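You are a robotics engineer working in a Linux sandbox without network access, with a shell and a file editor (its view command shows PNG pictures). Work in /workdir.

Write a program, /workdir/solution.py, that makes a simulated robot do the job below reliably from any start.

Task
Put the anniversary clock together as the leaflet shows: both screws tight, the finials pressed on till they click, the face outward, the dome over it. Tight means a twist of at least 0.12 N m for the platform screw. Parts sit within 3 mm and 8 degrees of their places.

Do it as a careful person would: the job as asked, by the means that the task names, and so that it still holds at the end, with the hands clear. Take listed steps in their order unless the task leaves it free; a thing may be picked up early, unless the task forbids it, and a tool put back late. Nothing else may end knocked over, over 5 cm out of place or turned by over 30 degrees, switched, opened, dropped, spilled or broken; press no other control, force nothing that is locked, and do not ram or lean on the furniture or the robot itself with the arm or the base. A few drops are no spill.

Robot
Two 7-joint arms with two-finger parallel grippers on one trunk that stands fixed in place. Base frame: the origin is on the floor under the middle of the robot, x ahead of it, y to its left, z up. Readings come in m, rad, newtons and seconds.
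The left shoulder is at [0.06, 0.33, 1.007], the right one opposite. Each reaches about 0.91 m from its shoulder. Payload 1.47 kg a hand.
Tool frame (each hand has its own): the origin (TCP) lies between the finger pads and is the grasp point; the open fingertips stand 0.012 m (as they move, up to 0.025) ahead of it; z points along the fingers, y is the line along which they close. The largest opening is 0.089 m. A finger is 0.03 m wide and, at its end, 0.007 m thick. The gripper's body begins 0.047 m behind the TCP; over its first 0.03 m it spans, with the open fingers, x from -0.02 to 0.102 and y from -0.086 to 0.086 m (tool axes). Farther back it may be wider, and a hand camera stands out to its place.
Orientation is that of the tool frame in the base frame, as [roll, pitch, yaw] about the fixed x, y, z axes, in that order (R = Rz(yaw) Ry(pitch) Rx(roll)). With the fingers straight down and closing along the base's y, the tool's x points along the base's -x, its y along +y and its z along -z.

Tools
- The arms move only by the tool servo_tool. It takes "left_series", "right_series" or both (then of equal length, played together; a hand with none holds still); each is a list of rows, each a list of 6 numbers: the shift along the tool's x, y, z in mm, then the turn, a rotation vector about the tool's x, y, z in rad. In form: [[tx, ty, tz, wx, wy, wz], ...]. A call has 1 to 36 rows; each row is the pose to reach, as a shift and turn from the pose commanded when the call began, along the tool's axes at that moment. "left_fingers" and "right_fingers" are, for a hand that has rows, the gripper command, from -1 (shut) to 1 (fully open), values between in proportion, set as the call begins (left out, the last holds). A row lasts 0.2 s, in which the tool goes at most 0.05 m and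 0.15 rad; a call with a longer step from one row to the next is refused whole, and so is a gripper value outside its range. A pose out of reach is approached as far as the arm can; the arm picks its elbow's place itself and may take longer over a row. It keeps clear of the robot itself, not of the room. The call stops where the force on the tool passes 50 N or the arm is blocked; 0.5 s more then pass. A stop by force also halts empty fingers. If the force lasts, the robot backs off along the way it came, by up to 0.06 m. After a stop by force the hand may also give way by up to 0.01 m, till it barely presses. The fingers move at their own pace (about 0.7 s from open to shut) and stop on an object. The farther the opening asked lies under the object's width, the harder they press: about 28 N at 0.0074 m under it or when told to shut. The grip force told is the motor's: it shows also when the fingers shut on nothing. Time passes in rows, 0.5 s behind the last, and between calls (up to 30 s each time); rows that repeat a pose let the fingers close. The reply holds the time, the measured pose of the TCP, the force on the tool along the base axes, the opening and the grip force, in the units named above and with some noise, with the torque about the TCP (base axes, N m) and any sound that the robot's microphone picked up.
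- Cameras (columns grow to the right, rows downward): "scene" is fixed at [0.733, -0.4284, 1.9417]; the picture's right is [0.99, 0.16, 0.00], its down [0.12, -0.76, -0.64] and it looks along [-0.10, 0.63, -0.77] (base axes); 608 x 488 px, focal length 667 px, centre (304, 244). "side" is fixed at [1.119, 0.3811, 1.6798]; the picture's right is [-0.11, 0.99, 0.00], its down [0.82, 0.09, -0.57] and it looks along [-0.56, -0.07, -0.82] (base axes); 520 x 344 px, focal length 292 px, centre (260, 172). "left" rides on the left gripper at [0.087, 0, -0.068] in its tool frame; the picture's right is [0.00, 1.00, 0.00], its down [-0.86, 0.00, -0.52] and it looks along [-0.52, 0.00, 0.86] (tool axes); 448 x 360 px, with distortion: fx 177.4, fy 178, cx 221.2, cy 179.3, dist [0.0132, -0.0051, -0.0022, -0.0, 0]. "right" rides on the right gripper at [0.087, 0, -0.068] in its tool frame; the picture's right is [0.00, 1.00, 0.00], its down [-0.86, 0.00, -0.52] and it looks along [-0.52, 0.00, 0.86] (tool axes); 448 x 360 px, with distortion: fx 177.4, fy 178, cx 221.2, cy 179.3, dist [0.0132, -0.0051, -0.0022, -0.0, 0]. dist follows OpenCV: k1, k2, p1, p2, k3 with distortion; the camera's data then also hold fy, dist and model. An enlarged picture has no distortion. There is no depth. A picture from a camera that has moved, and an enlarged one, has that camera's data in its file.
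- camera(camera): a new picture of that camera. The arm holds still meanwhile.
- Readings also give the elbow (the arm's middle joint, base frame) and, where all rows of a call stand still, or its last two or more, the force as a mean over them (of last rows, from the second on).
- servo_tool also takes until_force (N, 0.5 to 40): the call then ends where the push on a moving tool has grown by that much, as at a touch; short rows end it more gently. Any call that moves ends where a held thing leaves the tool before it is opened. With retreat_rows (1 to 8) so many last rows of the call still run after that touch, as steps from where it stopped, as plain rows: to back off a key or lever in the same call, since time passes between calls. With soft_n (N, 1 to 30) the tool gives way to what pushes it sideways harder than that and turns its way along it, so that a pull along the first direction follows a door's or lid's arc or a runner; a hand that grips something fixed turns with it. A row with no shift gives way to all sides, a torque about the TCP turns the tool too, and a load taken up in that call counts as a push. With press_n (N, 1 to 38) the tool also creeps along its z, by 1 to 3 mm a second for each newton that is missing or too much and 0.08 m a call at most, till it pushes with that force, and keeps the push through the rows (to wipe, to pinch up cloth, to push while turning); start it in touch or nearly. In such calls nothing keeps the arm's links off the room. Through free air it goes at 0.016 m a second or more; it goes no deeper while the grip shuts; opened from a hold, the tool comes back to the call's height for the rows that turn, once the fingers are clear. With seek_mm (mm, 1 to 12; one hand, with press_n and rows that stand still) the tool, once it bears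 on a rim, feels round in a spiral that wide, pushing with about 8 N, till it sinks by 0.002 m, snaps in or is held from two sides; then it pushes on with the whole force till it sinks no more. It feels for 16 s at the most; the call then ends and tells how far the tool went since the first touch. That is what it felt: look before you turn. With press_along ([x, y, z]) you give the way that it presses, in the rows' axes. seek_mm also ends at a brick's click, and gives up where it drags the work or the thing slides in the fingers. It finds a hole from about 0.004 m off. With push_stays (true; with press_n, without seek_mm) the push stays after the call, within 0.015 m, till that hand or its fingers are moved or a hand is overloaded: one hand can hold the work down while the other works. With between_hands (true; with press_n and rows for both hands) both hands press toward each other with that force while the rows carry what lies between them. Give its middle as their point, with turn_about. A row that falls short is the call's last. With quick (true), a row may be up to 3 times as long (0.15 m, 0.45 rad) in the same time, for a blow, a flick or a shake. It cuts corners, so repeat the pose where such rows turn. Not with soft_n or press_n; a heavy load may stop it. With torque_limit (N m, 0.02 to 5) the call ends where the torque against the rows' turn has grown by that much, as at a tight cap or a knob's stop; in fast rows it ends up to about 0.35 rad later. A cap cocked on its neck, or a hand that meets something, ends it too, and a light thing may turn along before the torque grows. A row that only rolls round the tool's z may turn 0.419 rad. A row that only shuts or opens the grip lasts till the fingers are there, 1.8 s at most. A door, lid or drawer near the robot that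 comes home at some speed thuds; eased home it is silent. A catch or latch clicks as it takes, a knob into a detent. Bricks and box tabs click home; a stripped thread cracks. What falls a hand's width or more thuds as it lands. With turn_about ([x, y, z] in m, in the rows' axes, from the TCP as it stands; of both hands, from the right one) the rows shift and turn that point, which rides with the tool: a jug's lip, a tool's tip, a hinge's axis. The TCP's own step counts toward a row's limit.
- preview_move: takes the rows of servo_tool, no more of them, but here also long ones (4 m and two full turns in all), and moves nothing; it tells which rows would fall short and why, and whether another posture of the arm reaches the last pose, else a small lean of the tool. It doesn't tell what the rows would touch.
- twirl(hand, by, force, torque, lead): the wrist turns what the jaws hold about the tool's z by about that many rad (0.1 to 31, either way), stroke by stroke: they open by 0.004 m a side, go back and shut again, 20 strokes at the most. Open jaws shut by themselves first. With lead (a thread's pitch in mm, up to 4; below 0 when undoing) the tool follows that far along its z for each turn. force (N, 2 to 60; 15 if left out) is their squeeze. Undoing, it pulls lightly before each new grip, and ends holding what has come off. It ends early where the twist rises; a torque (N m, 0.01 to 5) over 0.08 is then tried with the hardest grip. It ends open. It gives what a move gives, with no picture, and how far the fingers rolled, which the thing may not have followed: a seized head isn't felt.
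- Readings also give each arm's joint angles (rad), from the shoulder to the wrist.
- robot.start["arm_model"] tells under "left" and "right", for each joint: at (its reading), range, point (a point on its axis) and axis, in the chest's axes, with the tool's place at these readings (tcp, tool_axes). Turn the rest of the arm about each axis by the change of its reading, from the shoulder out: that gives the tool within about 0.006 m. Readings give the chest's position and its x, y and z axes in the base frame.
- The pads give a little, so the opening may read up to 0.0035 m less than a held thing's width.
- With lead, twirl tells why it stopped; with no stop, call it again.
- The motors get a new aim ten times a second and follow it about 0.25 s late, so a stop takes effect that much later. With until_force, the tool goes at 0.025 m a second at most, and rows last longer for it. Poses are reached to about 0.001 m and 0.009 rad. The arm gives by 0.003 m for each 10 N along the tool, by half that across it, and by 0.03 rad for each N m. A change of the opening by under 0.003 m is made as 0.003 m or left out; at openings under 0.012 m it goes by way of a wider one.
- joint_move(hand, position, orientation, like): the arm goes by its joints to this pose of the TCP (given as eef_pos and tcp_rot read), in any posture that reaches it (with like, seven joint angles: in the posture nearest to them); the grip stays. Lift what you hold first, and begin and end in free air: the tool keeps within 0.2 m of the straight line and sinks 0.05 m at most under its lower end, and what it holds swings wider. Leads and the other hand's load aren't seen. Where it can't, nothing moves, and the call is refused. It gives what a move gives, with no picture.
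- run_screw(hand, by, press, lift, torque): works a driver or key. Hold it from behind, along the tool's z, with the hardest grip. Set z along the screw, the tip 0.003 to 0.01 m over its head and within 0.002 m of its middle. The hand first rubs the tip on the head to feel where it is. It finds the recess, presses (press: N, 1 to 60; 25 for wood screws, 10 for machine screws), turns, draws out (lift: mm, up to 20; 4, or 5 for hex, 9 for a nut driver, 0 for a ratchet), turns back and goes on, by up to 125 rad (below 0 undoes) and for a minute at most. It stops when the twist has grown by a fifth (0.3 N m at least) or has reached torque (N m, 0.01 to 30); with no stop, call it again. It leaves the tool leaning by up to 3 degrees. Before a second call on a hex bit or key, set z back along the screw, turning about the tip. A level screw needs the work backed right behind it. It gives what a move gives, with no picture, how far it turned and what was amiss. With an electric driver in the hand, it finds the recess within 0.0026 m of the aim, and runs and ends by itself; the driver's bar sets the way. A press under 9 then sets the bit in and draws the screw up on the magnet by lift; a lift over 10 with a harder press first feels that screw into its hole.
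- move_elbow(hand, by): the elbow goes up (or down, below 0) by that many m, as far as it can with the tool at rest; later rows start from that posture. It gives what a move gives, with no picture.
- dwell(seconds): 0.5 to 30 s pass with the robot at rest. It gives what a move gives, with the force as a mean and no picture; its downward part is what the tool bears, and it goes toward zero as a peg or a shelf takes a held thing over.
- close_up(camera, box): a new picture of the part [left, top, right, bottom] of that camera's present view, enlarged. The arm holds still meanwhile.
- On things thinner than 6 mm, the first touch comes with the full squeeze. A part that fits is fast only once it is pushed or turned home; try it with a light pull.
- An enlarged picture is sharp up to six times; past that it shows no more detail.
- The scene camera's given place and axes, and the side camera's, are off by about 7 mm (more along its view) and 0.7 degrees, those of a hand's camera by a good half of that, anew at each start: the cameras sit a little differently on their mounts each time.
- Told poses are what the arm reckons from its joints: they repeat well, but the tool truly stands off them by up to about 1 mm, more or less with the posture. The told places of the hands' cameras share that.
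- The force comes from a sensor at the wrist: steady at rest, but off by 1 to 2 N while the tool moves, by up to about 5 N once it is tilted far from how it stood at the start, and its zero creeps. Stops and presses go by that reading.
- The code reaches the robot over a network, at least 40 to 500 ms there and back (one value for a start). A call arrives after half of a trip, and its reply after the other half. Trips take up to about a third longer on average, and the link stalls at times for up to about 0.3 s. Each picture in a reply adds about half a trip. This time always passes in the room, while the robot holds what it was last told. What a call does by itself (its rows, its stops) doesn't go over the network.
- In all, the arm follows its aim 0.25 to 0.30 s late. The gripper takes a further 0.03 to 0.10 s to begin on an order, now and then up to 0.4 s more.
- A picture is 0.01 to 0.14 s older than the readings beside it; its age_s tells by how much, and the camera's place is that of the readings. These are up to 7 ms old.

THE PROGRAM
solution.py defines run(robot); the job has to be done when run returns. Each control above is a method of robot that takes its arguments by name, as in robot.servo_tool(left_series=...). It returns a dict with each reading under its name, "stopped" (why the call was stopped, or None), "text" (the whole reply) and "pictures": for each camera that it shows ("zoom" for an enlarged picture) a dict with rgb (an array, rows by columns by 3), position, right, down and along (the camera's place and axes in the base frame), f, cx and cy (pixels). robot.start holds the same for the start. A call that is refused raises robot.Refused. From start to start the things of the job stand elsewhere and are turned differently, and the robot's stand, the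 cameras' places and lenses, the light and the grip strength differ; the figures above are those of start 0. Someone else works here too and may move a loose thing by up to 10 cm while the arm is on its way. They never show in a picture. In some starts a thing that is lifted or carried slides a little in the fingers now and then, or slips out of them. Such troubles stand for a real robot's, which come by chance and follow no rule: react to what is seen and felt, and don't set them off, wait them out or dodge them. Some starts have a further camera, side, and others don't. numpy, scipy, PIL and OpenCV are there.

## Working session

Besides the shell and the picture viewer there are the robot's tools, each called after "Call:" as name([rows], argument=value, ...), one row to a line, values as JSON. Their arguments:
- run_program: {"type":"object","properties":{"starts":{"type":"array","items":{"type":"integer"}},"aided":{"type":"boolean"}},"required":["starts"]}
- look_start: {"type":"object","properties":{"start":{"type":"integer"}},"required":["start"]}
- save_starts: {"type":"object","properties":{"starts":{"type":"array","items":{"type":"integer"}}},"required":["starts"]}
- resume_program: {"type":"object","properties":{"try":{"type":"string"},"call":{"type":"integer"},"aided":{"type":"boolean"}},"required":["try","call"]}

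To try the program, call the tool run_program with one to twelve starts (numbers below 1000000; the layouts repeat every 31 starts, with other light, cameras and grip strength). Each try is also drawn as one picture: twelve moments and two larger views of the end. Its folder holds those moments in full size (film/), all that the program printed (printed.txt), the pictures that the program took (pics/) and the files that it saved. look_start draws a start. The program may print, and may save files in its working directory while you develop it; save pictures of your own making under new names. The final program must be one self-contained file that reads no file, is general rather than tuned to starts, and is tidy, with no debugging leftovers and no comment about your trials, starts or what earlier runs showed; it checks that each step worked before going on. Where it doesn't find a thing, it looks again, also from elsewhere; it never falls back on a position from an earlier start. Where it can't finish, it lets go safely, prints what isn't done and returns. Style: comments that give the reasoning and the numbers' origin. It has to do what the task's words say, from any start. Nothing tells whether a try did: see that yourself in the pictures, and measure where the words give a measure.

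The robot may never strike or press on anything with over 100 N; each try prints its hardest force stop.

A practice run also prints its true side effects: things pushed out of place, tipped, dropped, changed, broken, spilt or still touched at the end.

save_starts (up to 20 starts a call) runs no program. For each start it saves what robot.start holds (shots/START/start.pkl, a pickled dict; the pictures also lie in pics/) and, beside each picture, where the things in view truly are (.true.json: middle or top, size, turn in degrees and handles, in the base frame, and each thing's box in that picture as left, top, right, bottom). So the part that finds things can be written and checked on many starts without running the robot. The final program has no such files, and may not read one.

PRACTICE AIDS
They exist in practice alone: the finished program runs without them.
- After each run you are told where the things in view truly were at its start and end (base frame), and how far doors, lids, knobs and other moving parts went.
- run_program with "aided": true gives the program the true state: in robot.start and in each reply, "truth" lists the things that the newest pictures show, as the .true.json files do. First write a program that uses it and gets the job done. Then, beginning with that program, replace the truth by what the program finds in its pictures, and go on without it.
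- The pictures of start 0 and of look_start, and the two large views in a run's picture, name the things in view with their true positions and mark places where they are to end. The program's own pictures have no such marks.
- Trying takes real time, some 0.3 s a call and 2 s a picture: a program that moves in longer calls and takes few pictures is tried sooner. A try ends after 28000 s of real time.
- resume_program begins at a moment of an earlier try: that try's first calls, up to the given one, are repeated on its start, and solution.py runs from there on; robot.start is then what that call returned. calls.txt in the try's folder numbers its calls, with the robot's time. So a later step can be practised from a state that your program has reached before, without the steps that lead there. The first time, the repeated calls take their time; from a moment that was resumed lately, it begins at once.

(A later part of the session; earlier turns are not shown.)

```bash
cd /workdir && wc -l src/*.py dev/*.py && cat src/a_geom.py src/b_solid.py
```

```text
    98 src/a_geom.py
    87 src/b_solid.py
   177 src/c_models.py
   234 src/d_vision.py
   153 src/e_arm.py
   352 src/f_world.py
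   258 src/g_find.py
   377 src/h_hands.py
   312 src/i_job.py
     7 dev/build.py
    51 dev/dbg.py
     8 dev/e1.py
    33 dev/e2.py
     8 dev/fv.py
    17 dev/g1.py
    15 dev/g10.py
    17 dev/g2.py
    39 dev/g3.py
    12 dev/g4.py
    45 dev/g5.py
    23 dev/g6.py
    12 dev/g7.py
    23 dev/g8.py
    32 dev/g9.py
    11 dev/mont.py
    21 dev/off.py
    43 dev/p1.py
    17 dev/rect.py
    34 dev/t6.py
    86 dev/tools.py
    74 dev/x0.py
  2676 total
import contextlib
import functools
import itertools

import cv2
import numpy as np
from scipy import ndimage
from scipy.spatial import ConvexHull, cKDTree
from scipy.spatial.transform import Rotation

MM = 1e-3
UP = np.array([0.0, 0.0, 1.0])
HANDS = ("left", "right")


# ---------------------------------------------------------------- poses (4 x 4 matrices)

def unit(v):
    v = np.asarray(v, float)
    return v / max(np.linalg.norm(v), 1e-12)


def norm(v):
    return float(np.linalg.norm(v))


def shift(x=0.0, y=0.0, z=0.0):
    T = np.eye(4)
    T[:3, 3] = x, y, z
    return T


def turn(x=0.0, y=0.0, z=0.0):
    """The pose turned by this rotation vector."""
    T = np.eye(4)
    T[:3, :3] = cv2.Rodrigues(np.array([x, y, z], float))[0]
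    return T


def raised(T, height):
    return shift(z=height) @ T


def inv(T):
    out = np.eye(4)
    out[:3, :3] = T[:3, :3].T
    out[:3, 3] = -T[:3, :3].T @ T[:3, 3]
    return out


def apply(T, points):
    return np.asarray(points, float) @ T[:3, :3].T + T[:3, 3]


def to_row(T):
    """Shift and rotation vector of a pose."""
    return np.r_[T[:3, 3], Rotation.from_matrix(T[:3, :3]).as_rotvec()]


def from_row(row):
    return shift(*row[:3]) @ turn(*row[3:])


def frame(origin, z, x):
    """The pose with this z axis and its x axis as near to x as can be."""
    z = unit(z)
    x = np.asarray(x, float) - z * (z @ x)
    x = unit(x if norm(x) > 1e-6 else np.cross(z, [0.3, 0.9, 0.1]))
    T = np.eye(4)
    T[:3] = np.c_[x, np.cross(z, x), z, origin]
    return T


def angle(a, b):
    return float(np.arctan2(norm(np.cross(a, b)), np.dot(a, b)))


def swing(a, b, share=1.0):
    """That share of the shortest turn from direction a to direction b."""
    axis = np.cross(a, b)
    if norm(axis) < 1e-9:
        axis = np.cross(a, [0.3, 0.9, 0.1])
    return turn(*(unit(axis) * angle(a, b) * share))


def level(azimuth):
    return np.array([np.cos(azimuth), np.sin(azimuth), 0.0])


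def azimuth(v):
    return float(np.arctan2(v[1], v[0]))


def upright(T):
    """T with its tilt taken out."""
    return frame(T[:3, 3], UP, swing(T[:3, 2], UP)[:3, :3] @ T[:3, 0])


# ---------------------------------------------------------------- solids made of convex pieces

BRASS, STEEL, HOLE, BLACK, BLUE, WOOD, HEAD, DIAL, OTHER, NOTHING = range(10)


class Piece:
    """A convex solid of one stuff, from points in mm."""

    def __init__(self, points, stuff):
        hull = ConvexHull(np.asarray(points, float) * MM)
        self.points = hull.points[hull.vertices]
        keep = np.unique(hull.equations.round(5), axis=0, return_index=True)[1]
        self.planes = hull.equations[keep]
        self.middle = (self.points.min(0) + self.points.max(0)) / 2
        self.radius = np.linalg.norm(self.points - self.middle, axis=1).max()
        self.stuff = stuff

    def entry(self, origin, rays):
        """How far along each ray it enters the piece (inf where it misses)."""
        out = np.full(len(rays), np.inf)
        to = self.middle - origin
        near = np.flatnonzero(to @ to - (rays @ to) ** 2 < self.radius ** 2)
        if len(near):
            slope = rays[near] @ self.planes[:, :3].T
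            t = -(self.planes[:, :3] @ origin + self.planes[:, 3]) / np.where(slope == 0, 1e-12, slope)
            enter = np.where(slope < 0, t, -np.inf).max(1)
            leave = np.where(slope >= 0, t, np.inf).min(1)
            out[near] = np.where((enter < leave) & (enter > 0), enter, np.inf)
        return out

    def distance(self, points):
        """Distance of points from the piece, negative inside (a little short off its corners)."""
        return (points @ self.planes[:, :3].T + self.planes[:, 3]).max(1)


def turned(profile, stuff=BRASS, at=(0, 0), sides=24):
    """A convex turned piece from (radius, height) pairs."""
    a = np.arange(sides) * 2 * np.pi / sides
    return Piece([(at[0] + r * np.cos(t), at[1] + r * np.sin(t), z) for r, z in profile for t in a], stuff)


def block(x, y, z, stuff=BRASS, yaw=0.0):
    """A box; a single number for an extent means from minus to plus that."""
    spans = [(-s, s) if np.isscalar(s) else s for s in (x, y, z)]
    return Piece(apply(turn(z=yaw), list(itertools.product(*spans))), stuff)


def pin(at, foot, top, radius=1.8):
    return turned([(radius, foot), (radius, top - 0.7), (radius - 0.7, top)], STEEL, at, 16)


def mouth(at, z, radius):
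    """The dark opening of a hole: a film on the face at height z."""
    return turned([(radius, z - 0.04), (radius, z + 0.04)], HOLE, at, 16)


def thinned(points, spacing):
    """One point for each cube of that size."""
    return points[np.unique(np.floor(points / spacing).astype(int), axis=0, return_index=True)[1]]


def skin(piece, spacing):
    """Points all over a piece's surface."""
    out = [piece.points]
    for a, b, c in piece.points[ConvexHull(piece.points).simplices]:
        n = int(max(norm(a - b), norm(b - c), norm(c - a)) / spacing * 1.4) + 1
        i, j = np.triu_indices(n + 1)
        out.append(a + np.outer(i, b - a) / n + np.outer(n - j, c - a) / n)
    return thinned(np.vstack(out), spacing)


class Solid:
    """Pieces that show in a picture, and clear ones that are only in the way."""

    def __init__(self, pieces, clear=(), spacing=2 * MM):
        self.pieces, self.clear, self.spacing = list(pieces), list(clear), spacing
        self.points = np.vstack([p.points for p in self.pieces + self.clear])
        self.low, self.high = self.points.min(0), self.points.max(0)
        self.middle = (self.low + self.high) / 2
        self.radius = np.linalg.norm(self.points - self.middle, axis=1).max()

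    def cloud(self):
        bulk = [p for p in self.pieces + self.clear if p.stuff != HOLE]
        return thinned(np.vstack([skin(p, self.spacing) for p in bulk]), self.spacing)
```

```bash
cd /workdir && cat src/c_models.py src/e_arm.py
```

```text
# ---------------------------------------------------------------- the kit, measured in the hand cameras' pictures
# Millimetres. A part's origin is the middle of its underside, and its z is up in the finished clock.

SIDES = (-1, 1)
ROD, ROD_TOP, PLINTH, LEDGE = 42.0, 95.4, 25.5, 16.3
ARM_PIN, ARM_TOP = 15.9, 9.7
PILLAR_HEIGHT, PLATFORM_THICK, CASE_TOP, SHANK = 65.8, 4.2, 36.0, 4.4
BOARD_THICK = 8 * MM

BASE = Solid([
    turned([(70.8, 0), (70.8, 6), (66.8, 10)], sides=96), turned([(66.8, 8), (66.8, LEDGE)], sides=64),
    turned([(58.7, LEDGE), (58.7, 23), (56.2, PLINTH)], sides=64), block(15, 15, (PLINTH, 32.5)),
    *[turned([(4, PLINTH), (4, ROD_TOP)], STEEL, (s * ROD, 0)) for s in SIDES],
    *[mouth((s * ROD, 0), ROD_TOP, 2.65) for s in SIDES]], spacing=3 * MM)

ROD_END = Solid([turned([(4, SHANK - 0.2), (4, SHANK - 0.1)], STEEL), mouth((0, 0), SHANK - 0.1, 2.65)])

PENDULUM = Solid([
    block(4.9, 4.9, (0, 7.3)), *[block(27.2, 2.75, (7.3, ARM_TOP), yaw=s * np.pi / 4) for s in SIDES],
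    turned([(2.95, ARM_TOP), (2.95, 34)]), turned([(2.95, 34), (6.45, 37), (6.45, 52.8), (1.5, 58)]),
    turned([(1.5, 58), (1.5, 62.5)]),
    *[pin((x * ARM_PIN, y * ARM_PIN), ARM_TOP, 23, 1.9) for x in SIDES for y in SIDES]])

WEIGHT = Solid([turned([(5, 0), (7.6, 2.8), (8, 5.5), (8, 10.3), (7.6, 13), (5, 15.8)]),
                mouth((0, 0), 0.9, 2.6), mouth((0, 0), 14.9, 2.6)])

PILLAR = Solid([
    turned([(6.9, 6), (6.9, PILLAR_HEIGHT - 6)]), turned([(7.9, 0), (7.9, 4), (6.4, 6.5)]),
    turned([(7.9, PILLAR_HEIGHT), (7.9, PILLAR_HEIGHT - 4), (6.4, PILLAR_HEIGHT - 6.5)]),
    mouth((0, 0), 0, 4.6), mouth((0, 0), PILLAR_HEIGHT, 4.6)])

PLATFORM = Solid([
    block(52, 14, (0, PLATFORM_THICK)), *[pin((s * 12, 0), PLATFORM_THICK, 12.5) for s in SIDES],
    *[turned([(4.6, -0.04), (4.6, PLATFORM_THICK + 0.04)], HEAD, (s * ROD, 0), 16) for s in SIDES]])

SCREW = Solid([
    turned([(1.9, 0), (2.35, 0.6), (2.35, SHANK)], HEAD), turned([(6.15, SHANK), (6.15, 5.1)], STEEL),
    turned([(4.5, 5.1), (4.5, 7.2), (3.75, 8.4)], HEAD), mouth((0, 0), 8.4, 2.85)], spacing=1.5 * MM)

# The channel for the face runs along the movement's -y side, between two stops and behind two lips.
MOVEMENT = Solid([
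    block(24, 11, (0, CASE_TOP)), block(28.4, (-18, -11), (0, 3)),
    *[block((s * 21, s * 28.4), (-18, -15), (0, 21.3)) for s in SIDES],
    *[block((s * 25.6, s * 28.4), (-15, -11), (0, 21.3)) for s in SIDES],
    *[pin((s * 17, 2), CASE_TOP, 42.5) for s in SIDES]])

FINIAL = Solid([turned([(5.85, 0), (5.85, 16.1), (2.5, 19.1)]), turned([(2.5, 19.1), (4.1, 22.5), (0.7, 31)])])

# The dial is on the face's -y side.
FACE = Solid([
    Piece([(s * x, y, z) for s in SIDES for y in (-1.5, 1.5)
           for x, z in [(23.3, 0), (24.8, 1.5), (24.8, 48.9), (13, 55.4), (0.1, 57.4)]], BRASS),
    Piece([(22 * np.cos(a), y, 27 + 22 * np.sin(a)) for a in np.arange(32) * np.pi / 16 for y in (-1.6, -1.4)], DIAL)])

DOME = Solid(
    [turned([(9.5, 193.6), (11, 192), (11, 180), (7, 175.3)]), turned([(7, 175.3), (14.5, 171.5), (14.5, 170)]),
     *[Piece([(r * np.cos(t), r * np.sin(t), z) for t in (a, a + np.pi / 16) for r in (62.5, 63.7) for z in (0, 5.4)],
             BRASS) for a in np.arange(32) * np.pi / 16]],
    [turned([(63.5, 0), (63.5, 130), (57, 147), (42, 161), (22, 169), (8, 171)], OTHER)], 4 * MM)


def handle(profile, stuff):
    """A piece of the screwdriver's handle, whose section is a rounded oblong."""
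    a = np.arange(32) * np.pi / 16
    ring = np.c_[np.cos(a), np.sin(a)]
    ring *= [0.92, 1] / (np.abs(ring) ** 2.8).sum(1, keepdims=True) ** (1 / 2.8)
    return Piece([(r * x, r * y, z) for r, z in profile for x, y in ring], stuff)


# Its origin is its point. The shaft mirrors its surroundings and has no edges to trust; the yellow counts as brass.
BLADE = Solid([turned([(0.1, 0), (2.4, 3.9), (2.85, 7), (2.85, 16)], BLACK)])
SCREWDRIVER = Solid([
    *BLADE.pieces, turned([(3, 16), (3, 44)], OTHER), handle([(12, 44), (14.4, 48.5), (13.2, 55)], BRASS),
    handle([(13.2, 55), (15.9, 64), (17.3, 86.5)], BLACK), handle([(17.3, 86.5), (13.1, 92), (5, 95)], BRASS)])


def board(fixtures):
    """A blue board, with its origin in the middle of its top; x runs to the right as the robot sees it."""
    solid = Solid([block(135, 130, (-8, -0.1), OTHER), block(135, 130, (-0.1, 0), BLUE), *fixtures])
    # Its flat top counts as ground; only the rim and the fixtures are obstacles.
    top = skin(solid.pieces[1], 2 * MM)
    solid.cloud = np.vstack([top[(np.abs(top[:, :2]) > [0.133, 0.128]).any(1)], Solid(fixtures).cloud])
    return solid


LEFT_BOARD = board([
    *[turned([(1.8, 0), (1.8, 8)], WOOD, (x, -90), 8) for x in (-90, -40, 10, 60)],
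    *[block((x - 4, x + 4), (55, 95), (0, 9.5), WOOD) for x in (-75, -15)],
    block((68.5, 101.5), 16.5, (0, 7), WOOD), block((55, 95), (80, 90), (0, 9), WOOD)])

RIGHT_BOARD = board([
    *[turned([(1.8, 0), (1.8, 6)], WOOD, (100, y), 8) for y in (40, 95)],
    *[turned([(8, 0), (8, 12.4)], WOOD, (x, -100)) for x in (60, 105)],
    *[block((-104, -14), (y - 2.5, y + 2.5), (0, 7), WOOD) for y in (-70, -110)]])

# An A3 sheet that leans back on its easel; the origin is the middle of its lower edge.
LEAFLET = Solid(
    [Piece([(x, y, z) for x in (-210, 210) for y, z in ((0, 0), (1, 0), (149, 257), (150, 257))], DIAL),
     Piece([(x, y, z) for x in (-210, 210) for y, z in ((8, 0), (190, 0), (152, 250))], OTHER)], spacing=8 * MM)


# ---------------------------------------------------------------- the hand

CAMERA_MOUNT = frame([0.0865, 0, -0.0676], [-0.517, 0, 0.856], [0, 1, 0])
FULL_OPENING = 0.089
FINGER_HALF, FINGER_CORNER = 15.7, 3.5


def fingertip(opening):
    """How far the tips stand ahead of the TCP: 12 mm when open, and they swing on links of 55 mm."""
    return 0.012 + np.sqrt(0.055 ** 2 - (opening / 2 - 0.009) ** 2) - 0.042


def finger_plate(half, y, z, corner):
    arc = np.linspace(0, np.pi / 2, 4)
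    rim = [(half - corner + corner * np.cos(a), z[1] - corner + corner * np.sin(a)) for a in arc] + [(half, z[0])]
    return Piece([(s * x, side, height) for s in SIDES for x, height in rim for side in y], BLACK)


@functools.lru_cache(maxsize=64)
def _fingers(tenths):
    h, tip = tenths / 20, fingertip(tenths * 1e-4) / MM
    return Solid([piece for s in SIDES for piece in (
        finger_plate(14.7, (s * h, s * (h + 2.1)), (tip - 38, tip - 1.4), 3),
        finger_plate(FINGER_HALF, (s * (h + 2.1), s * (h + 7)), (tip - 38, tip), 4),
        finger_plate(7.8, (s * (h + 7), s * (h + 13.9)), (tip - 50, tip - 8.7), 5),
        block(14, (s * (h + 1), s * (h + 22)), (tip - 62, tip - 32), OTHER))] + [block(32, 54, (-100, -47), OTHER)])


def fingers(opening):
    """The fingers as they show in a picture (pad, plate, boss and joint), and the body behind them."""
    return _fingers(round(opening * 1e4))


def hand_boxes(opening, gap=None):
    """Low and high corners of boxes round the hand's +y half; the fingers come first.

    With gap, the fingers' boxes cover all openings from that one up.
    """
    h, tip = opening / 2 / MM, fingertip(opening if gap is None else gap) / MM
    inner = h if gap is None else gap / 2 / MM
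    return np.array([
        [(-FINGER_HALF, inner, tip - 41), (FINGER_HALF, h + 7, tip)],
        [(-8, inner, tip - 41), (8, h + 14, tip - 8.7)],
        [(-15, inner, tip - 70), (15, h + 20, tip - 39)],
        [(-14, h + 20, tip - 75), (14, h + 36, tip - 50)],
        [(-9, h + 36, -100), (9, h + 53, tip - 60)],
        [(-28, -54, -100), (34, 54, -47)],          # body
        [(-42, -54, -290), (42, 54, -100)],         # body and wrist
        [(-59, -19, -125), (-28, 19, -80)],         # connector
        [(66, -26, -102), (118, 26, -55)],          # camera
        [(34, -14, -130), (90, 14, -85)]]) * MM     # its bracket


def box_gaps(points, boxes, rounded=0):
    """The least distance of the points from each box; the first so many boxes have a finger's round corners."""
    if not len(points):
        return np.full(len(boxes), 1.0)
    over = np.abs(points[None] - boxes.mean(1)[:, None]) - np.diff(boxes, axis=1) / 2
    r = FINGER_CORNER * MM
    x, z = over[:rounded, :, 0] + r, over[:rounded, :, 2] + r
    over[:rounded, :, 0] = np.hypot(np.maximum(x, 0), np.maximum(z, 0)) + np.minimum(np.maximum(x, z), 0) - r
    over[:rounded, :, 2] = -1
    outside = np.maximum(over, 0)
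    return (np.sqrt(np.einsum("bpk,bpk->bp", outside, outside)) + np.minimum(over.max(2), 0)).min(1)


def hand_corners(boxes):
    """The points of the hand that could touch a flat top first."""
    (_, inner, _), (half, outer, tip) = boxes[0]
    r = FINGER_CORNER * MM
    tips = [(s * (half - r + r * np.cos(a)), y, tip - r + r * np.sin(a))
            for s in SIDES for y in (inner, outer) for a in np.linspace(0, np.pi / 2, 5)]
    points = np.vstack([tips] + [list(itertools.product(*box.T)) for box in boxes[1:]])
    return np.vstack([points, points * [1, -1, 1]])


# ---------------------------------------------------------------- the arms

UPPER_ARM, FOREARM = 0.298, 0.351
ARM_SPAN = 0.636    # shoulder to wrist with the elbow nearly straight (0.649 at the very most)
WRIST_LIMIT = 2.85  # the last joint stops a little short of half a turn to each side
STICK = 0.3 * MM    # scatter of the tool round its commanded place, as the joints stick


class Trouble(Exception):
    """A step did not work; the caller looks again and tries anew."""


def cross(a, b):
    return np.stack([a[..., 1] * b[..., 2] - a[..., 2] * b[..., 1], a[..., 2] * b[..., 0] - a[..., 0] * b[..., 2],
                     a[..., 0] * b[..., 1] - a[..., 1] * b[..., 0]], -1)


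def lengths(v):
    return np.sqrt((v * v).sum(-1))


class Arm:
    def __init__(self, link, name):
        self.link, self.name, self.eye = link, name, Eye()
        self.shoulder = np.array(link.reply["chest position"]) + [0.06, 0.33 if name == "left" else -0.33, 0]
        self.held = None    # (thing, its pose in the tool frame)
        self.plan = None    # by which it was taken
        self.aim, self.doubt = self.pose, STICK ** 2

    def reading(self, key):
        return np.array(self.link.reply[f"{self.name}_{key}"], float)

    @property
    def pose(self):
        T = shift(*self.reading("eef_pos"))
        T[:3, :3] = Rotation.from_euler("xyz", self.reading("tcp_rot")).as_matrix()
        return T

    @property
    def opening(self):
        return float(np.clip(self.reading("gripper_width"), 0, FULL_OPENING))

    # The wrist's last two axes cross 247 mm behind the TCP, and the forearm ends 76 mm aside from there.
    def wrist(self, T):
        z = T[..., :3, 2]
        hub = T[..., :3, 3] - 0.247 * z
        aside = hub - self.shoulder
        aside = aside - z * (aside * z).sum(-1, keepdims=True)
        return hub - 0.076 * aside / np.maximum(lengths(aside), 1e-6)[..., None]

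    def neutral_x(self, position, z):
        """Where the tool's x points with the last joint at zero: away from the shoulder, swung along with z."""
        out = (position - 0.247 * z - self.shoulder) * [1, 1, 0]
        out = out / lengths(out)[..., None]
        return out - (z - UP) * ((out * z).sum(-1) / np.maximum(1 - z[..., 2], 1e-6))[..., None]

    def twist(self, T):
        z, x = T[..., :3, 2], T[..., :3, 0]
        u = self.neutral_x(T[..., :3, 3], z)
        return np.arctan2((cross(u, x) * z).sum(-1), (u * x).sum(-1))

    def strain(self, T, slack=0):
        """How awkward each pose is for this arm; infinite where it can't be taken.

        Plans keep off the limits; slack (up to 1) gives that margin back, for poses that came out a little off.
        """
        wrist, twist = self.wrist(T), np.abs(self.twist(T))
        span, out = lengths(wrist - self.shoulder), lengths((wrist - self.shoulder)[..., :2])
        inward = -(T[..., :2, 2] * (wrist - self.shoulder)[..., :2]).sum(-1) / out
        # The room behind the robot is out of sight and may be tight, so the elbow stays over the robot's own stand.
        bend = np.arccos(np.clip((UPPER_ARM ** 2 + span ** 2 - FOREARM ** 2) / (2 * UPPER_ARM * span), -1, 1))
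        back = -UPPER_ARM * np.cos(np.arctan2((wrist - self.shoulder)[..., 2], out) + bend)
        possible = ((span < ARM_SPAN + 0.008 * slack) & (out > 0.19 - 0.02 * slack) & (twist < WRIST_LIMIT + 0.1 * slack)
                    & (inward < 0.8 + 0.1 * slack) & (T[..., 2, 2] < 0.1 + 0.1 * slack) & (back < 0.035 + 0.03 * slack))
        return np.where(possible, np.maximum(span - 0.6, 0) * 12 + 0.08 * twist + np.maximum(twist - 2.3, 0)
                        + np.maximum(0.26 - out, 0) * 10 + np.maximum(inward, 0), np.inf)

    def posed(self, position, z, twist):
        position, z = np.asarray(position, float), unit(z)
        return frame(position, z, self.neutral_x(position, z)) @ turn(z=twist)

    def between(self, A, B, step=0.04):
        """Poses from A to B, turning the way round that the last joint allows; none more than 0.14 rad apart."""
        a, b, way = self.twist(A), self.twist(B), norm(A[:3, 3] - B[:3, 3])
        n = int(np.ceil(max(way / step, (angle(A[:3, 2], B[:3, 2]) + abs(a - b) + 2.5 * way) / 0.135, 1)))
        while True:
            poses = [self.posed(A[:3, 3] + (B[:3, 3] - A[:3, 3]) * s,
                                swing(A[:3, 2], B[:3, 2], s)[:3, :3] @ A[:3, 2], a + (b - a) * s)
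                     for s in np.arange(1, n + 1) / n]
            if all(np.trace(P[:3, :3].T @ Q[:3, :3]) > 1 + 2 * np.cos(0.14) for P, Q in zip([A] + poses, poses)):
                return poses
            n += 2

    def play(self, poses, opening=None, **options):
        """Go through the poses. Returns why the arm stopped short, or None.

        Rows count from the commanded pose, which isn't told. The tool scatters round it, so it is carried
        on from call to call and drawn toward each reading: the more, the longer the way that led there.
        """
        poses = list(poses)
        if opening is not None:
            options[f"{self.name}_fingers"] = float(np.clip(2 * opening / FULL_OPENING - 1, -1, 1))
        while poses:
            here, doubt, rows = inv(self.aim), self.doubt, []
            while poses and len(rows) < 36:
                row = to_row(here @ poses[0])
                if rows and norm(row[3:]) > 2.6:
                    break
                rows.append([float(v) for v in row * [1000, 1000, 1000, 1, 1, 1]])
                last = poses.pop(0)
            why = self.use("servo_tool", **{f"{self.name}_series": rows}, **options)
            if why:
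                return why
            off = to_row(inv(last) @ self.pose)
            if "press_n" not in options and norm(off[:3]) < 3 * MM:
                doubt += (0.003 * norm((here @ last)[:3, 3])) ** 2 + 1e-8
                trust = doubt / (doubt + STICK ** 2)
                self.aim, self.doubt = last @ from_row(off * np.repeat([trust, 0.35], 3)), (1 - trust) * doubt
        return None

    def use(self, tool, **arguments):
        why = self.link.call(tool, **arguments)
        self.aim, self.doubt = self.pose, STICK ** 2
        if self.held and "left the tool" in (why or ""):
            thing, self.held = self.held[0], None
            raise Trouble(f"the {thing.kind.name} slipped out of the {self.name} hand")
        return why

    def go(self, *stations, opening=None, step=0.04, **options):
        poses = [self.aim]
        for T in stations:
            poses += self.between(poses[-1], T, step)
        return self.play(poses[1:] + poses[-1:], opening, **options)

    def grip(self, opening):
        self.play([self.aim], opening)


class Link:
    """The robot, and the newest readings that it gave."""

    def __init__(self, robot):
        self.robot, self.reply = robot, robot.start

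    def call(self, tool, **arguments):
        """Run a tool that moves; returns why it ended early, or None."""
        try:
            self.reply = getattr(self.robot, tool)(**arguments)
        except self.robot.Refused as refusal:
            raise Trouble(f"{tool} was refused: {refusal}")
        return self.reply["stopped"] or next((key for key in self.reply if "out of reach" in key), None)
```

```bash
cd /workdir && cat src/f_world.py
```

```text
# ---------------------------------------------------------------- kinds of part, and how each can be held

def spins(n):
    return np.array([turn(z=2 * np.pi * k / n) for k in range(n)])


class Grip:
    """The tool's pose in a part's frame when the pads, this far apart, hold it at this point."""

    def __init__(self, pose, point, width, cost):
        self.pose, self.point, self.width, self.cost = pose, point, width, cost
        self.axial = pose[2, 2] < -0.999


class Hold:
    """A place to pinch (mm): height on the part's axis, azimuths of the closing line, width between the pads.

    depths: how far the fingertips may pass that place, the best first; leans: the angles (degrees)
    that the fingers may make with the part's axis.
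    """

    def __init__(self, height, azimuths, width, depths, leans=range(0, 91, 15), cost=0.0, offsets=(0, 6, 10)):
        self.height, self.azimuths, self.width, self.depths = height, azimuths, width, depths
        self.leans, self.cost, self.offsets = leans, cost, offsets

    def grips(self, solid):
        point, width = np.array([0, 0, self.height * MM]), self.width * MM
        boxes = hand_boxes(width)
        for bearing, lean, offset, depth in itertools.product(
                self.azimuths, {s * a for a in self.leans for s in SIDES},
                {s * x for x in self.offsets for s in SIDES}, self.depths):
            pose = (shift(*point) @ turn(z=np.radians(bearing - 90)) @ turn(y=np.pi + np.radians(lean))
                    @ shift(-offset * MM, 0, depth * MM - fingertip(width)))
            own = apply(inv(pose), solid.cloud)
            own[:, 1] = np.abs(own[:, 1])
            gaps = box_gaps(own, boxes, 1)
            if gaps[:3].min() > -0.4 * MM and gaps[3:].min() > 4 * MM:
                yield Grip(pose, point, width, self.cost + abs(lean) / 90 + (offset / 16) ** 2
                           + 0.25 * self.depths.index(depth))


class Kind:
    """symmetry: the turns that leave the part looking the same.

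    rests: the ways it can lie on a flat top, the handiest first: each as the tilt of its axis and
    the azimuth, in its own frame, of the side that is then uppermost (degrees).
    """

    def __init__(self, name, solid, symmetry, rests, holds):
        self.name, self.solid, self.symmetry, self.holds = name, solid, symmetry, holds
        self.round, self.rests = len(symmetry) > 4, [self.resting(*rest) for rest in rests]

    def resting(self, tilt, side=0):
        """The pose in which it lies like that at height zero, with its middle over the origin."""
        T = turn(y=-np.radians(tilt)) @ turn(z=-np.radians(side))
        return shift(*-apply(T, self.solid.middle)[:2], -apply(T, self.solid.points)[:, 2].min()) @ T

    def nearest_rest(self, pose):
        """Number of the rest that a pose is most like, and the angle between them."""
        ups = (pose @ self.symmetry)[:, 2, :3]
        angles = [np.arccos(min((ups @ rest[2, :3]).max(), 1)) for rest in self.rests]
        return int(np.argmin(angles)), min(angles)

    def grips(self):
        return [grip for hold in self.holds for grip in hold.grips(self.solid)]


def with_ends_swapped(turns, height):
    return np.concatenate([turns, turns @ shift(z=height * MM) @ turn(y=np.pi)])


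ROUND = spins(24)
KINDS = {kind.name: kind for kind in [
    Kind("base", BASE, spins(2), [(0,)], []),
    Kind("pendulum", PENDULUM, spins(4), [(0,), (23,), (109,)], [
        Hold(45, (0, 22.5, 45, 67.5), 12.9, (7,), range(0, 76, 15), offsets=(0, 8))]),
    Kind("weight", WEIGHT, with_ends_swapped(spins(48), 15.8), [(0,), (90,)], [
        Hold(7.9, (90,), 16, (5.5, 4), (0, 8, 15, 30, 45, 60, 75, 90), offsets=(0, 9, 11.5))]),
    Kind("pillar", PILLAR, with_ends_swapped(ROUND, PILLAR_HEIGHT), [(0,), (90,)], [
        Hold(PILLAR_HEIGHT - 2, (90,), 15.2, (16,), (0,), offsets=(0,)),
        Hold(38, (90,), 13.8, (5,), (60, 75, 90), 0.3, (0,)),
        Hold(38, (90,), 15.2, (5,), (15, 30, 45), 0.5, (0, 8))]),
    Kind("platform", PLATFORM, spins(2), [(0,), (90, 90), (146, 90)], [
        Hold(2.1, (90,), 28, (6, 3, 1.3), (0, 10, 20, 30, 45), offsets=(0, 11)),
        Hold(8.8, (0,), 27.6, (4,), (0, 10, 20, 30, 45), 1.0, (0, 11))]),
    Kind("screw", SCREW, ROUND, [(0,), (46,), (180,)], [
        Hold(6.3, (90,), 9, (1.2,), (0,), offsets=(0, 5, 8.5)),
        Hold(4.8, (90,), 12.3, (3,), range(0, 181, 10), 1.5, (0, 11.5))]),
    Kind("movement", MOVEMENT, spins(1), [(0,), (90, 270), (90, 0), (90, 180), (101, 90)], [
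        Hold(26, (90, 270), 22, (10, 5), range(0, 91, 15), offsets=(0, 8)),
        Hold(30, (0, 180), 48, (6,), range(0, 91, 15), 0.6, (0, 8))]),
    Kind("finial", FINIAL, ROUND, [(0,), (90,)], [Hold(10, (90,), 11.7, (6.5, 4))]),
    Kind("face", FACE, spins(1), [(90, 270), (90, 90)], [
        Hold(42, (0, 180), 49.6, (7, 4), (0, 15, 30, 45), offsets=(0, 9)),
        Hold(40, (0, 180), 49.6, (1,), (45, 60, 75, 90), 1.0, (0, 11.5))]),
    Kind("screwdriver", SCREWDRIVER, ROUND, [(83,)], [
        Hold(76, (90,), 34.6, (6, 3.5, 1), (45, 55, 65, 75, 83), offsets=(0, 6))]),
    Kind("dome", DOME, ROUND, [(0,)], [Hold(186, (90,), 22, (8, 5), range(0, 61, 15))])]}


class Thing:
    def __init__(self, solid, pose, kind=None):
        self.solid, self.pose, self.kind = solid, pose, kind
        self.host = None    # what it is fitted on

    @property
    def middle(self):
        return apply(self.pose, self.solid.middle)

    @property
    def placed(self):
        return self.solid, self.pose


def part(name, pose):
    return Thing(KINDS[name].solid, pose, KINDS[name])


# ---------------------------------------------------------------- what stands where, and the room left for a hand

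class World:
    def __init__(self, table):
        self.table, self.boards, self.scenery, self.parts = table, [], [], []
        self.top = None     # outline of the table's top
        self.unseen = 0.0   # up to this height (base frame) there may be things not yet found

    @property
    def centre(self):
        """Midway between the boards, with x from the left one to the right one."""
        left, right = (b.pose[:3, 3] for b in self.boards)
        return frame((left + right) / 2, UP, right - left)

    @property
    def things(self):
        return self.boards + self.scenery + self.parts

    def ground(self, points):
        """Height of the table or board under each point."""
        points = np.asarray(points, float)
        z = np.full(points.shape[:-1], self.table)
        for b in self.boards:
            on = (np.abs(apply(inv(b.pose), points)[..., :2]) < b.solid.high[:2]).all(-1)
            z = np.where(on, self.table + BOARD_THICK, z)
        return z

    def shift_with_load(self, thing, pose):
        """Give a thing a new pose, and take along what is fitted on it."""
        for other in self.parts:
            if other.host is thing:
                self.shift_with_load(other, pose @ inv(thing.pose) @ other.pose)
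        thing.pose = pose

    def near(self, point, radius, but=()):
        """(solid, pose) of the things about a point, to be drawn with one that is being fitted."""
        return [t.placed for t in self.things if t not in but and norm(t.middle - point) < radius + t.solid.radius]


class Room:
    """The world's obstacles as points: all of them near the fingers, one in 10 mm for the rest of the hand."""

    def __init__(self, world, but=(), extra=()):
        self.world, self.to_centre = world, inv(world.centre)
        clouds = [apply(T, solid.cloud) for solid, T in [t.placed for t in world.things if t not in but] + list(extra)]
        self.fine = np.vstack(clouds + [np.zeros((1, 3))])
        self.tree, self.coarse = cKDTree(self.fine), thinned(self.fine, 0.01)

    def gap(self, T, boxes, corners, exact=True):
        """Room between the hand and the things, and between the fingers and the ground.

        Only the fingers may come really close: the rest of the hand is known less well.
        """
        to_tool = inv(T)
        far = apply(to_tool, self.coarse)
        far = far[(np.abs(far) < [0.15, 0.13, 0.33]).all(1)]
        far[:, 1] = np.abs(far[:, 1])
        gaps = box_gaps(far, boxes) - 5 * MM
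        if exact and gaps[:3].min() < 8 * MM:
            low, high = boxes[:3, 0].min(0), boxes[:3, 1].max(0)
            close = apply(to_tool, self.fine[self.tree.query_ball_point(
                apply(T, [0, 0, (low[2] + high[2]) / 2]), np.hypot(high[1], 0.039) + 8 * MM)]).reshape(-1, 3)
            close[:, 1] = np.abs(close[:, 1])
            gaps[:3] = np.minimum(box_gaps(close, boxes[:3], 1) - [0, 0, 1.5 * MM], 8 * MM)
        points = apply(T, corners)
        height = points[:, 2] - self.world.ground(points) - np.where(corners[:, 2] < -0.04, 6 * MM, 0)
        # The table fills a recess 1.3 m wide; the forearm joins the wrist sideways, and needs more room.
        to_wall = 0.61 - np.abs(apply(self.to_centre, points)[:, 0]) - np.where(corners[:, 2] < -0.2, 0.07, 0)
        return min(gaps.min(), to_wall.min()), height.min()

    def load_gap(self, solid, T):
        """Room round the bounding box of a thing that is carried."""
        points = apply(inv(T), self.coarse)
        lowest = apply(T, solid.points)
        return min(box_gaps(points, np.array([[solid.low, solid.high]]))[0] - 3 * MM,
                   (lowest[:, 2] - self.world.ground(lowest)).min())

    def free(self, arm, T, opening):
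        """Room for the hand, its load and the forearm on the way somewhere."""
        boxes, corners = hand_shape(round(opening, 3))
        gap = min(self.gap(T, boxes, corners, exact=False))
        if arm.held:
            gap = min(gap, self.load_gap(arm.held[0].solid, T @ arm.held[1]))
        wrist = arm.wrist(T)
        forearm = wrist + np.outer([0, 0.25, 0.5], arm.shoulder + 0.25 * UP - wrist)
        return min(gap, lengths(self.coarse[:, None] - forearm).min() - 0.06)


@functools.lru_cache(maxsize=256)
def hand_shape(opening, gap=None):
    boxes = hand_boxes(opening, gap)
    return boxes, hand_corners(boxes)


def route(arm, room, start, goal, opening):
    """Stations of a short way between two poses that keeps 15 mm from everything, or as much as its ends do."""
    wanted = min(0.015, room.free(arm, start, opening) - 2 * MM, room.free(arm, goal, opening) - 2 * MM)

    def lifted(T, height, back):
        out = T.copy()
        out[:3, 3] += back * unit((arm.shoulder - T[:3, 3]) * [1, 1, 0])
        out[2, 3] = max(out[2, 3], height)
        return out

    tried = {}

    def passable(A, B):
        key = np.round([A, B], 5).tobytes()
        if key not in tried:
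            poses = arm.between(A, B, 0.02)
            tried[key] = np.allclose(A, B) or (np.isfinite(arm.strain(np.array(poses), 1)).all()
                                               and all(room.free(arm, T, opening) > wanted for T in poses[::-1]))
        return tried[key]

    @functools.cache
    def leg(end, height, back):
        """Stations from an end up to that height: straight up while the arm reaches, then back toward the shoulder."""
        T = (start, goal)[end]
        top = lifted(T, height, back)
        for share in (1, 0.6, 0.3, 0) if back else (1,):
            knee = lifted(T, T[2, 3] + share * (height - T[2, 3]), 0)
            if passable(knee, top) and passable(T, knee):
                return [knee, top]
        return None

    backs, low = (0, 0.04, 0.08, 0.14, 0.22), max(min(start[2, 3], goal[2, 3]), room.world.unseen + 0.03)
    exits = sorted((rise + 1.2 * back, low + rise, back)
                   for rise in (0, 0.03, 0.06, 0.1, 0.14, 0.18, 0.23, 0.29, 0.36) for back in backs)
    # Failing a straight crossing, the hand turns where there is always room: high over the table's near edge.
    ahead = unit((room.world.centre[:3, 3] - arm.shoulder) * [1, 1, 0])
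    hubs = [[arm.posed(arm.shoulder + out * ahead + 0.08 * UP, -UP, arm.twist(T)) for T in (start, goal)]
            for out in (0.46, 0.39)]
    for via in [[]] + hubs:
        for _, height, back in exits:
            up, down = (next(filter(None, (leg(end, height, b) for b in backs if b >= back)), None) for end in (0, 1))
            if up and down and all(passable(*pair) for pair in itertools.pairwise([up[-1], *via, down[-1]])):
                stations = [start] + up + via + down[::-1] + [goal]
                return [B for A, B in itertools.pairwise(stations) if not np.allclose(A, B)] or [goal]
    raise Trouble("no free way for the hand")


# ---------------------------------------------------------------- choosing a grip

OPEN_BY = 6 * MM    # round a part that is to be picked up
LET_GO_BY = 4 * MM  # from one that is set down


def backed(T, way):
    """The tool's pose that much higher, as nearly as it can go without moving along its closing line."""
    return shift(*(way * unit(UP - T[:3, 1] * T[2, 1]))) @ T


def tightness(gap, ample, least):
    return np.inf if gap < least else 2.0 * max(1 - gap / ample, 0) ** 2


class Stances:
    """The ways for one arm to have a part at one of some poses, with each grip; coming and going straight up."""

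    def __init__(self, arm, room, grips, poses, rise, spare, costs=0.0):
        self.arm, self.room, self.grips, self.poses, self.rise, self.spare = arm, room, grips, poses, rise, spare
        self.tools = poses[None] @ np.array([g.pose for g in grips])[:, None]
        lean = np.arccos(np.clip(-self.tools[..., 2, 2], -1, 1))
        roll = np.arcsin(np.minimum(np.abs(self.tools[..., 2, 1]), 1))
        self.rough = (np.maximum(arm.strain(self.tools), arm.strain(shift(z=rise) @ self.tools))
                      + 0.3 * lean + 2 * roll + np.where(roll > 0.5, np.inf, 0) + costs)
        for g, grip in enumerate(grips):
            corners = hand_shape(grip.width + spare, grip.width)[1]
            lowest = (self.tools[g, :, 2, :3] @ corners.T).min(1) + self.tools[g, :, 2, 3]
            self.rough[g, lowest < room.world.table + 0.4 * MM] = np.inf
        self.bound = self.rough.min(1)

    def cost(self, g, k, limit=np.inf):
        shape = hand_shape(self.grips[g].width + self.spare, self.grips[g].width)
        gap, height = self.room.gap(self.tools[g, k], *shape)
        cost = self.rough[g, k] + tightness(gap, 5 * MM, 0.5 * MM) + tightness(height, 2 * MM, 0.4 * MM) / 2
        for up in np.arange(0.012, self.rise + 0.011, 0.012):
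            if cost < limit:
                higher = self.room.gap(backed(self.tools[g, k], up), *shape)[0]
                if higher < gap:
                    cost, gap = cost + tightness(higher, 5 * MM, 0.5 * MM), higher
        return cost

    @functools.cache
    def best(self, g):
        """Cost and number of the best pose for this grip."""
        best = np.inf, None
        for k in np.argsort(self.rough[g])[:100]:
            if self.rough[g, k] >= best[0]:
                break
            best = min(best, (self.cost(g, k, best[0]), k), key=lambda pair: pair[0])
        return best


class Strokes(Stances):
    """Stances all round a screw, 15 degrees apart; a stroke needs so many steps of them in a row, clockwise."""

    STEPS = 7

    @functools.cache
    def best(self, g):
        costs = [self.cost(g, k) if np.isfinite(rough) else np.inf for k, rough in enumerate(self.rough[g])]
        worst = np.max([np.roll(costs, step) for step in range(self.STEPS + 1)], axis=0)
        return worst.min(), int(worst.argmin())


class Plan:
    def __init__(self, cost=np.inf, arm=None, grip=None, poses=(None,), spare=OPEN_BY):
        self.cost, self.arm, self.grip, self.spare = cost, arm, grip, spare
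        self.poses, self.taken, self.put = poses, poses[0], poses[-1]    # the part's pose at each end
        self.staged = False


def best_plan(*ends, limit=np.inf):
    """The cheapest grip that suits these ends of a carry, if one costs less than the limit."""
    plan, grips = Plan(), ends[0].grips
    bounds = np.array([g.cost for g in grips]) + sum(end.bound for end in ends)
    for g in np.argsort(bounds):
        cost, poses = bounds[g], []
        for end in ends:
            if cost < min(plan.cost, limit):
                more, k = end.best(g)
                cost += more - end.bound[g]
                poses.append(None if k is None else end.poses[k])
        if cost < min(plan.cost, limit):
            plan = Plan(cost, ends[0].arm, grips[g], poses, ends[0].spare)
    return plan


def cheapest(plans):
    return min(plans, key=lambda plan: plan.cost, default=Plan())
```

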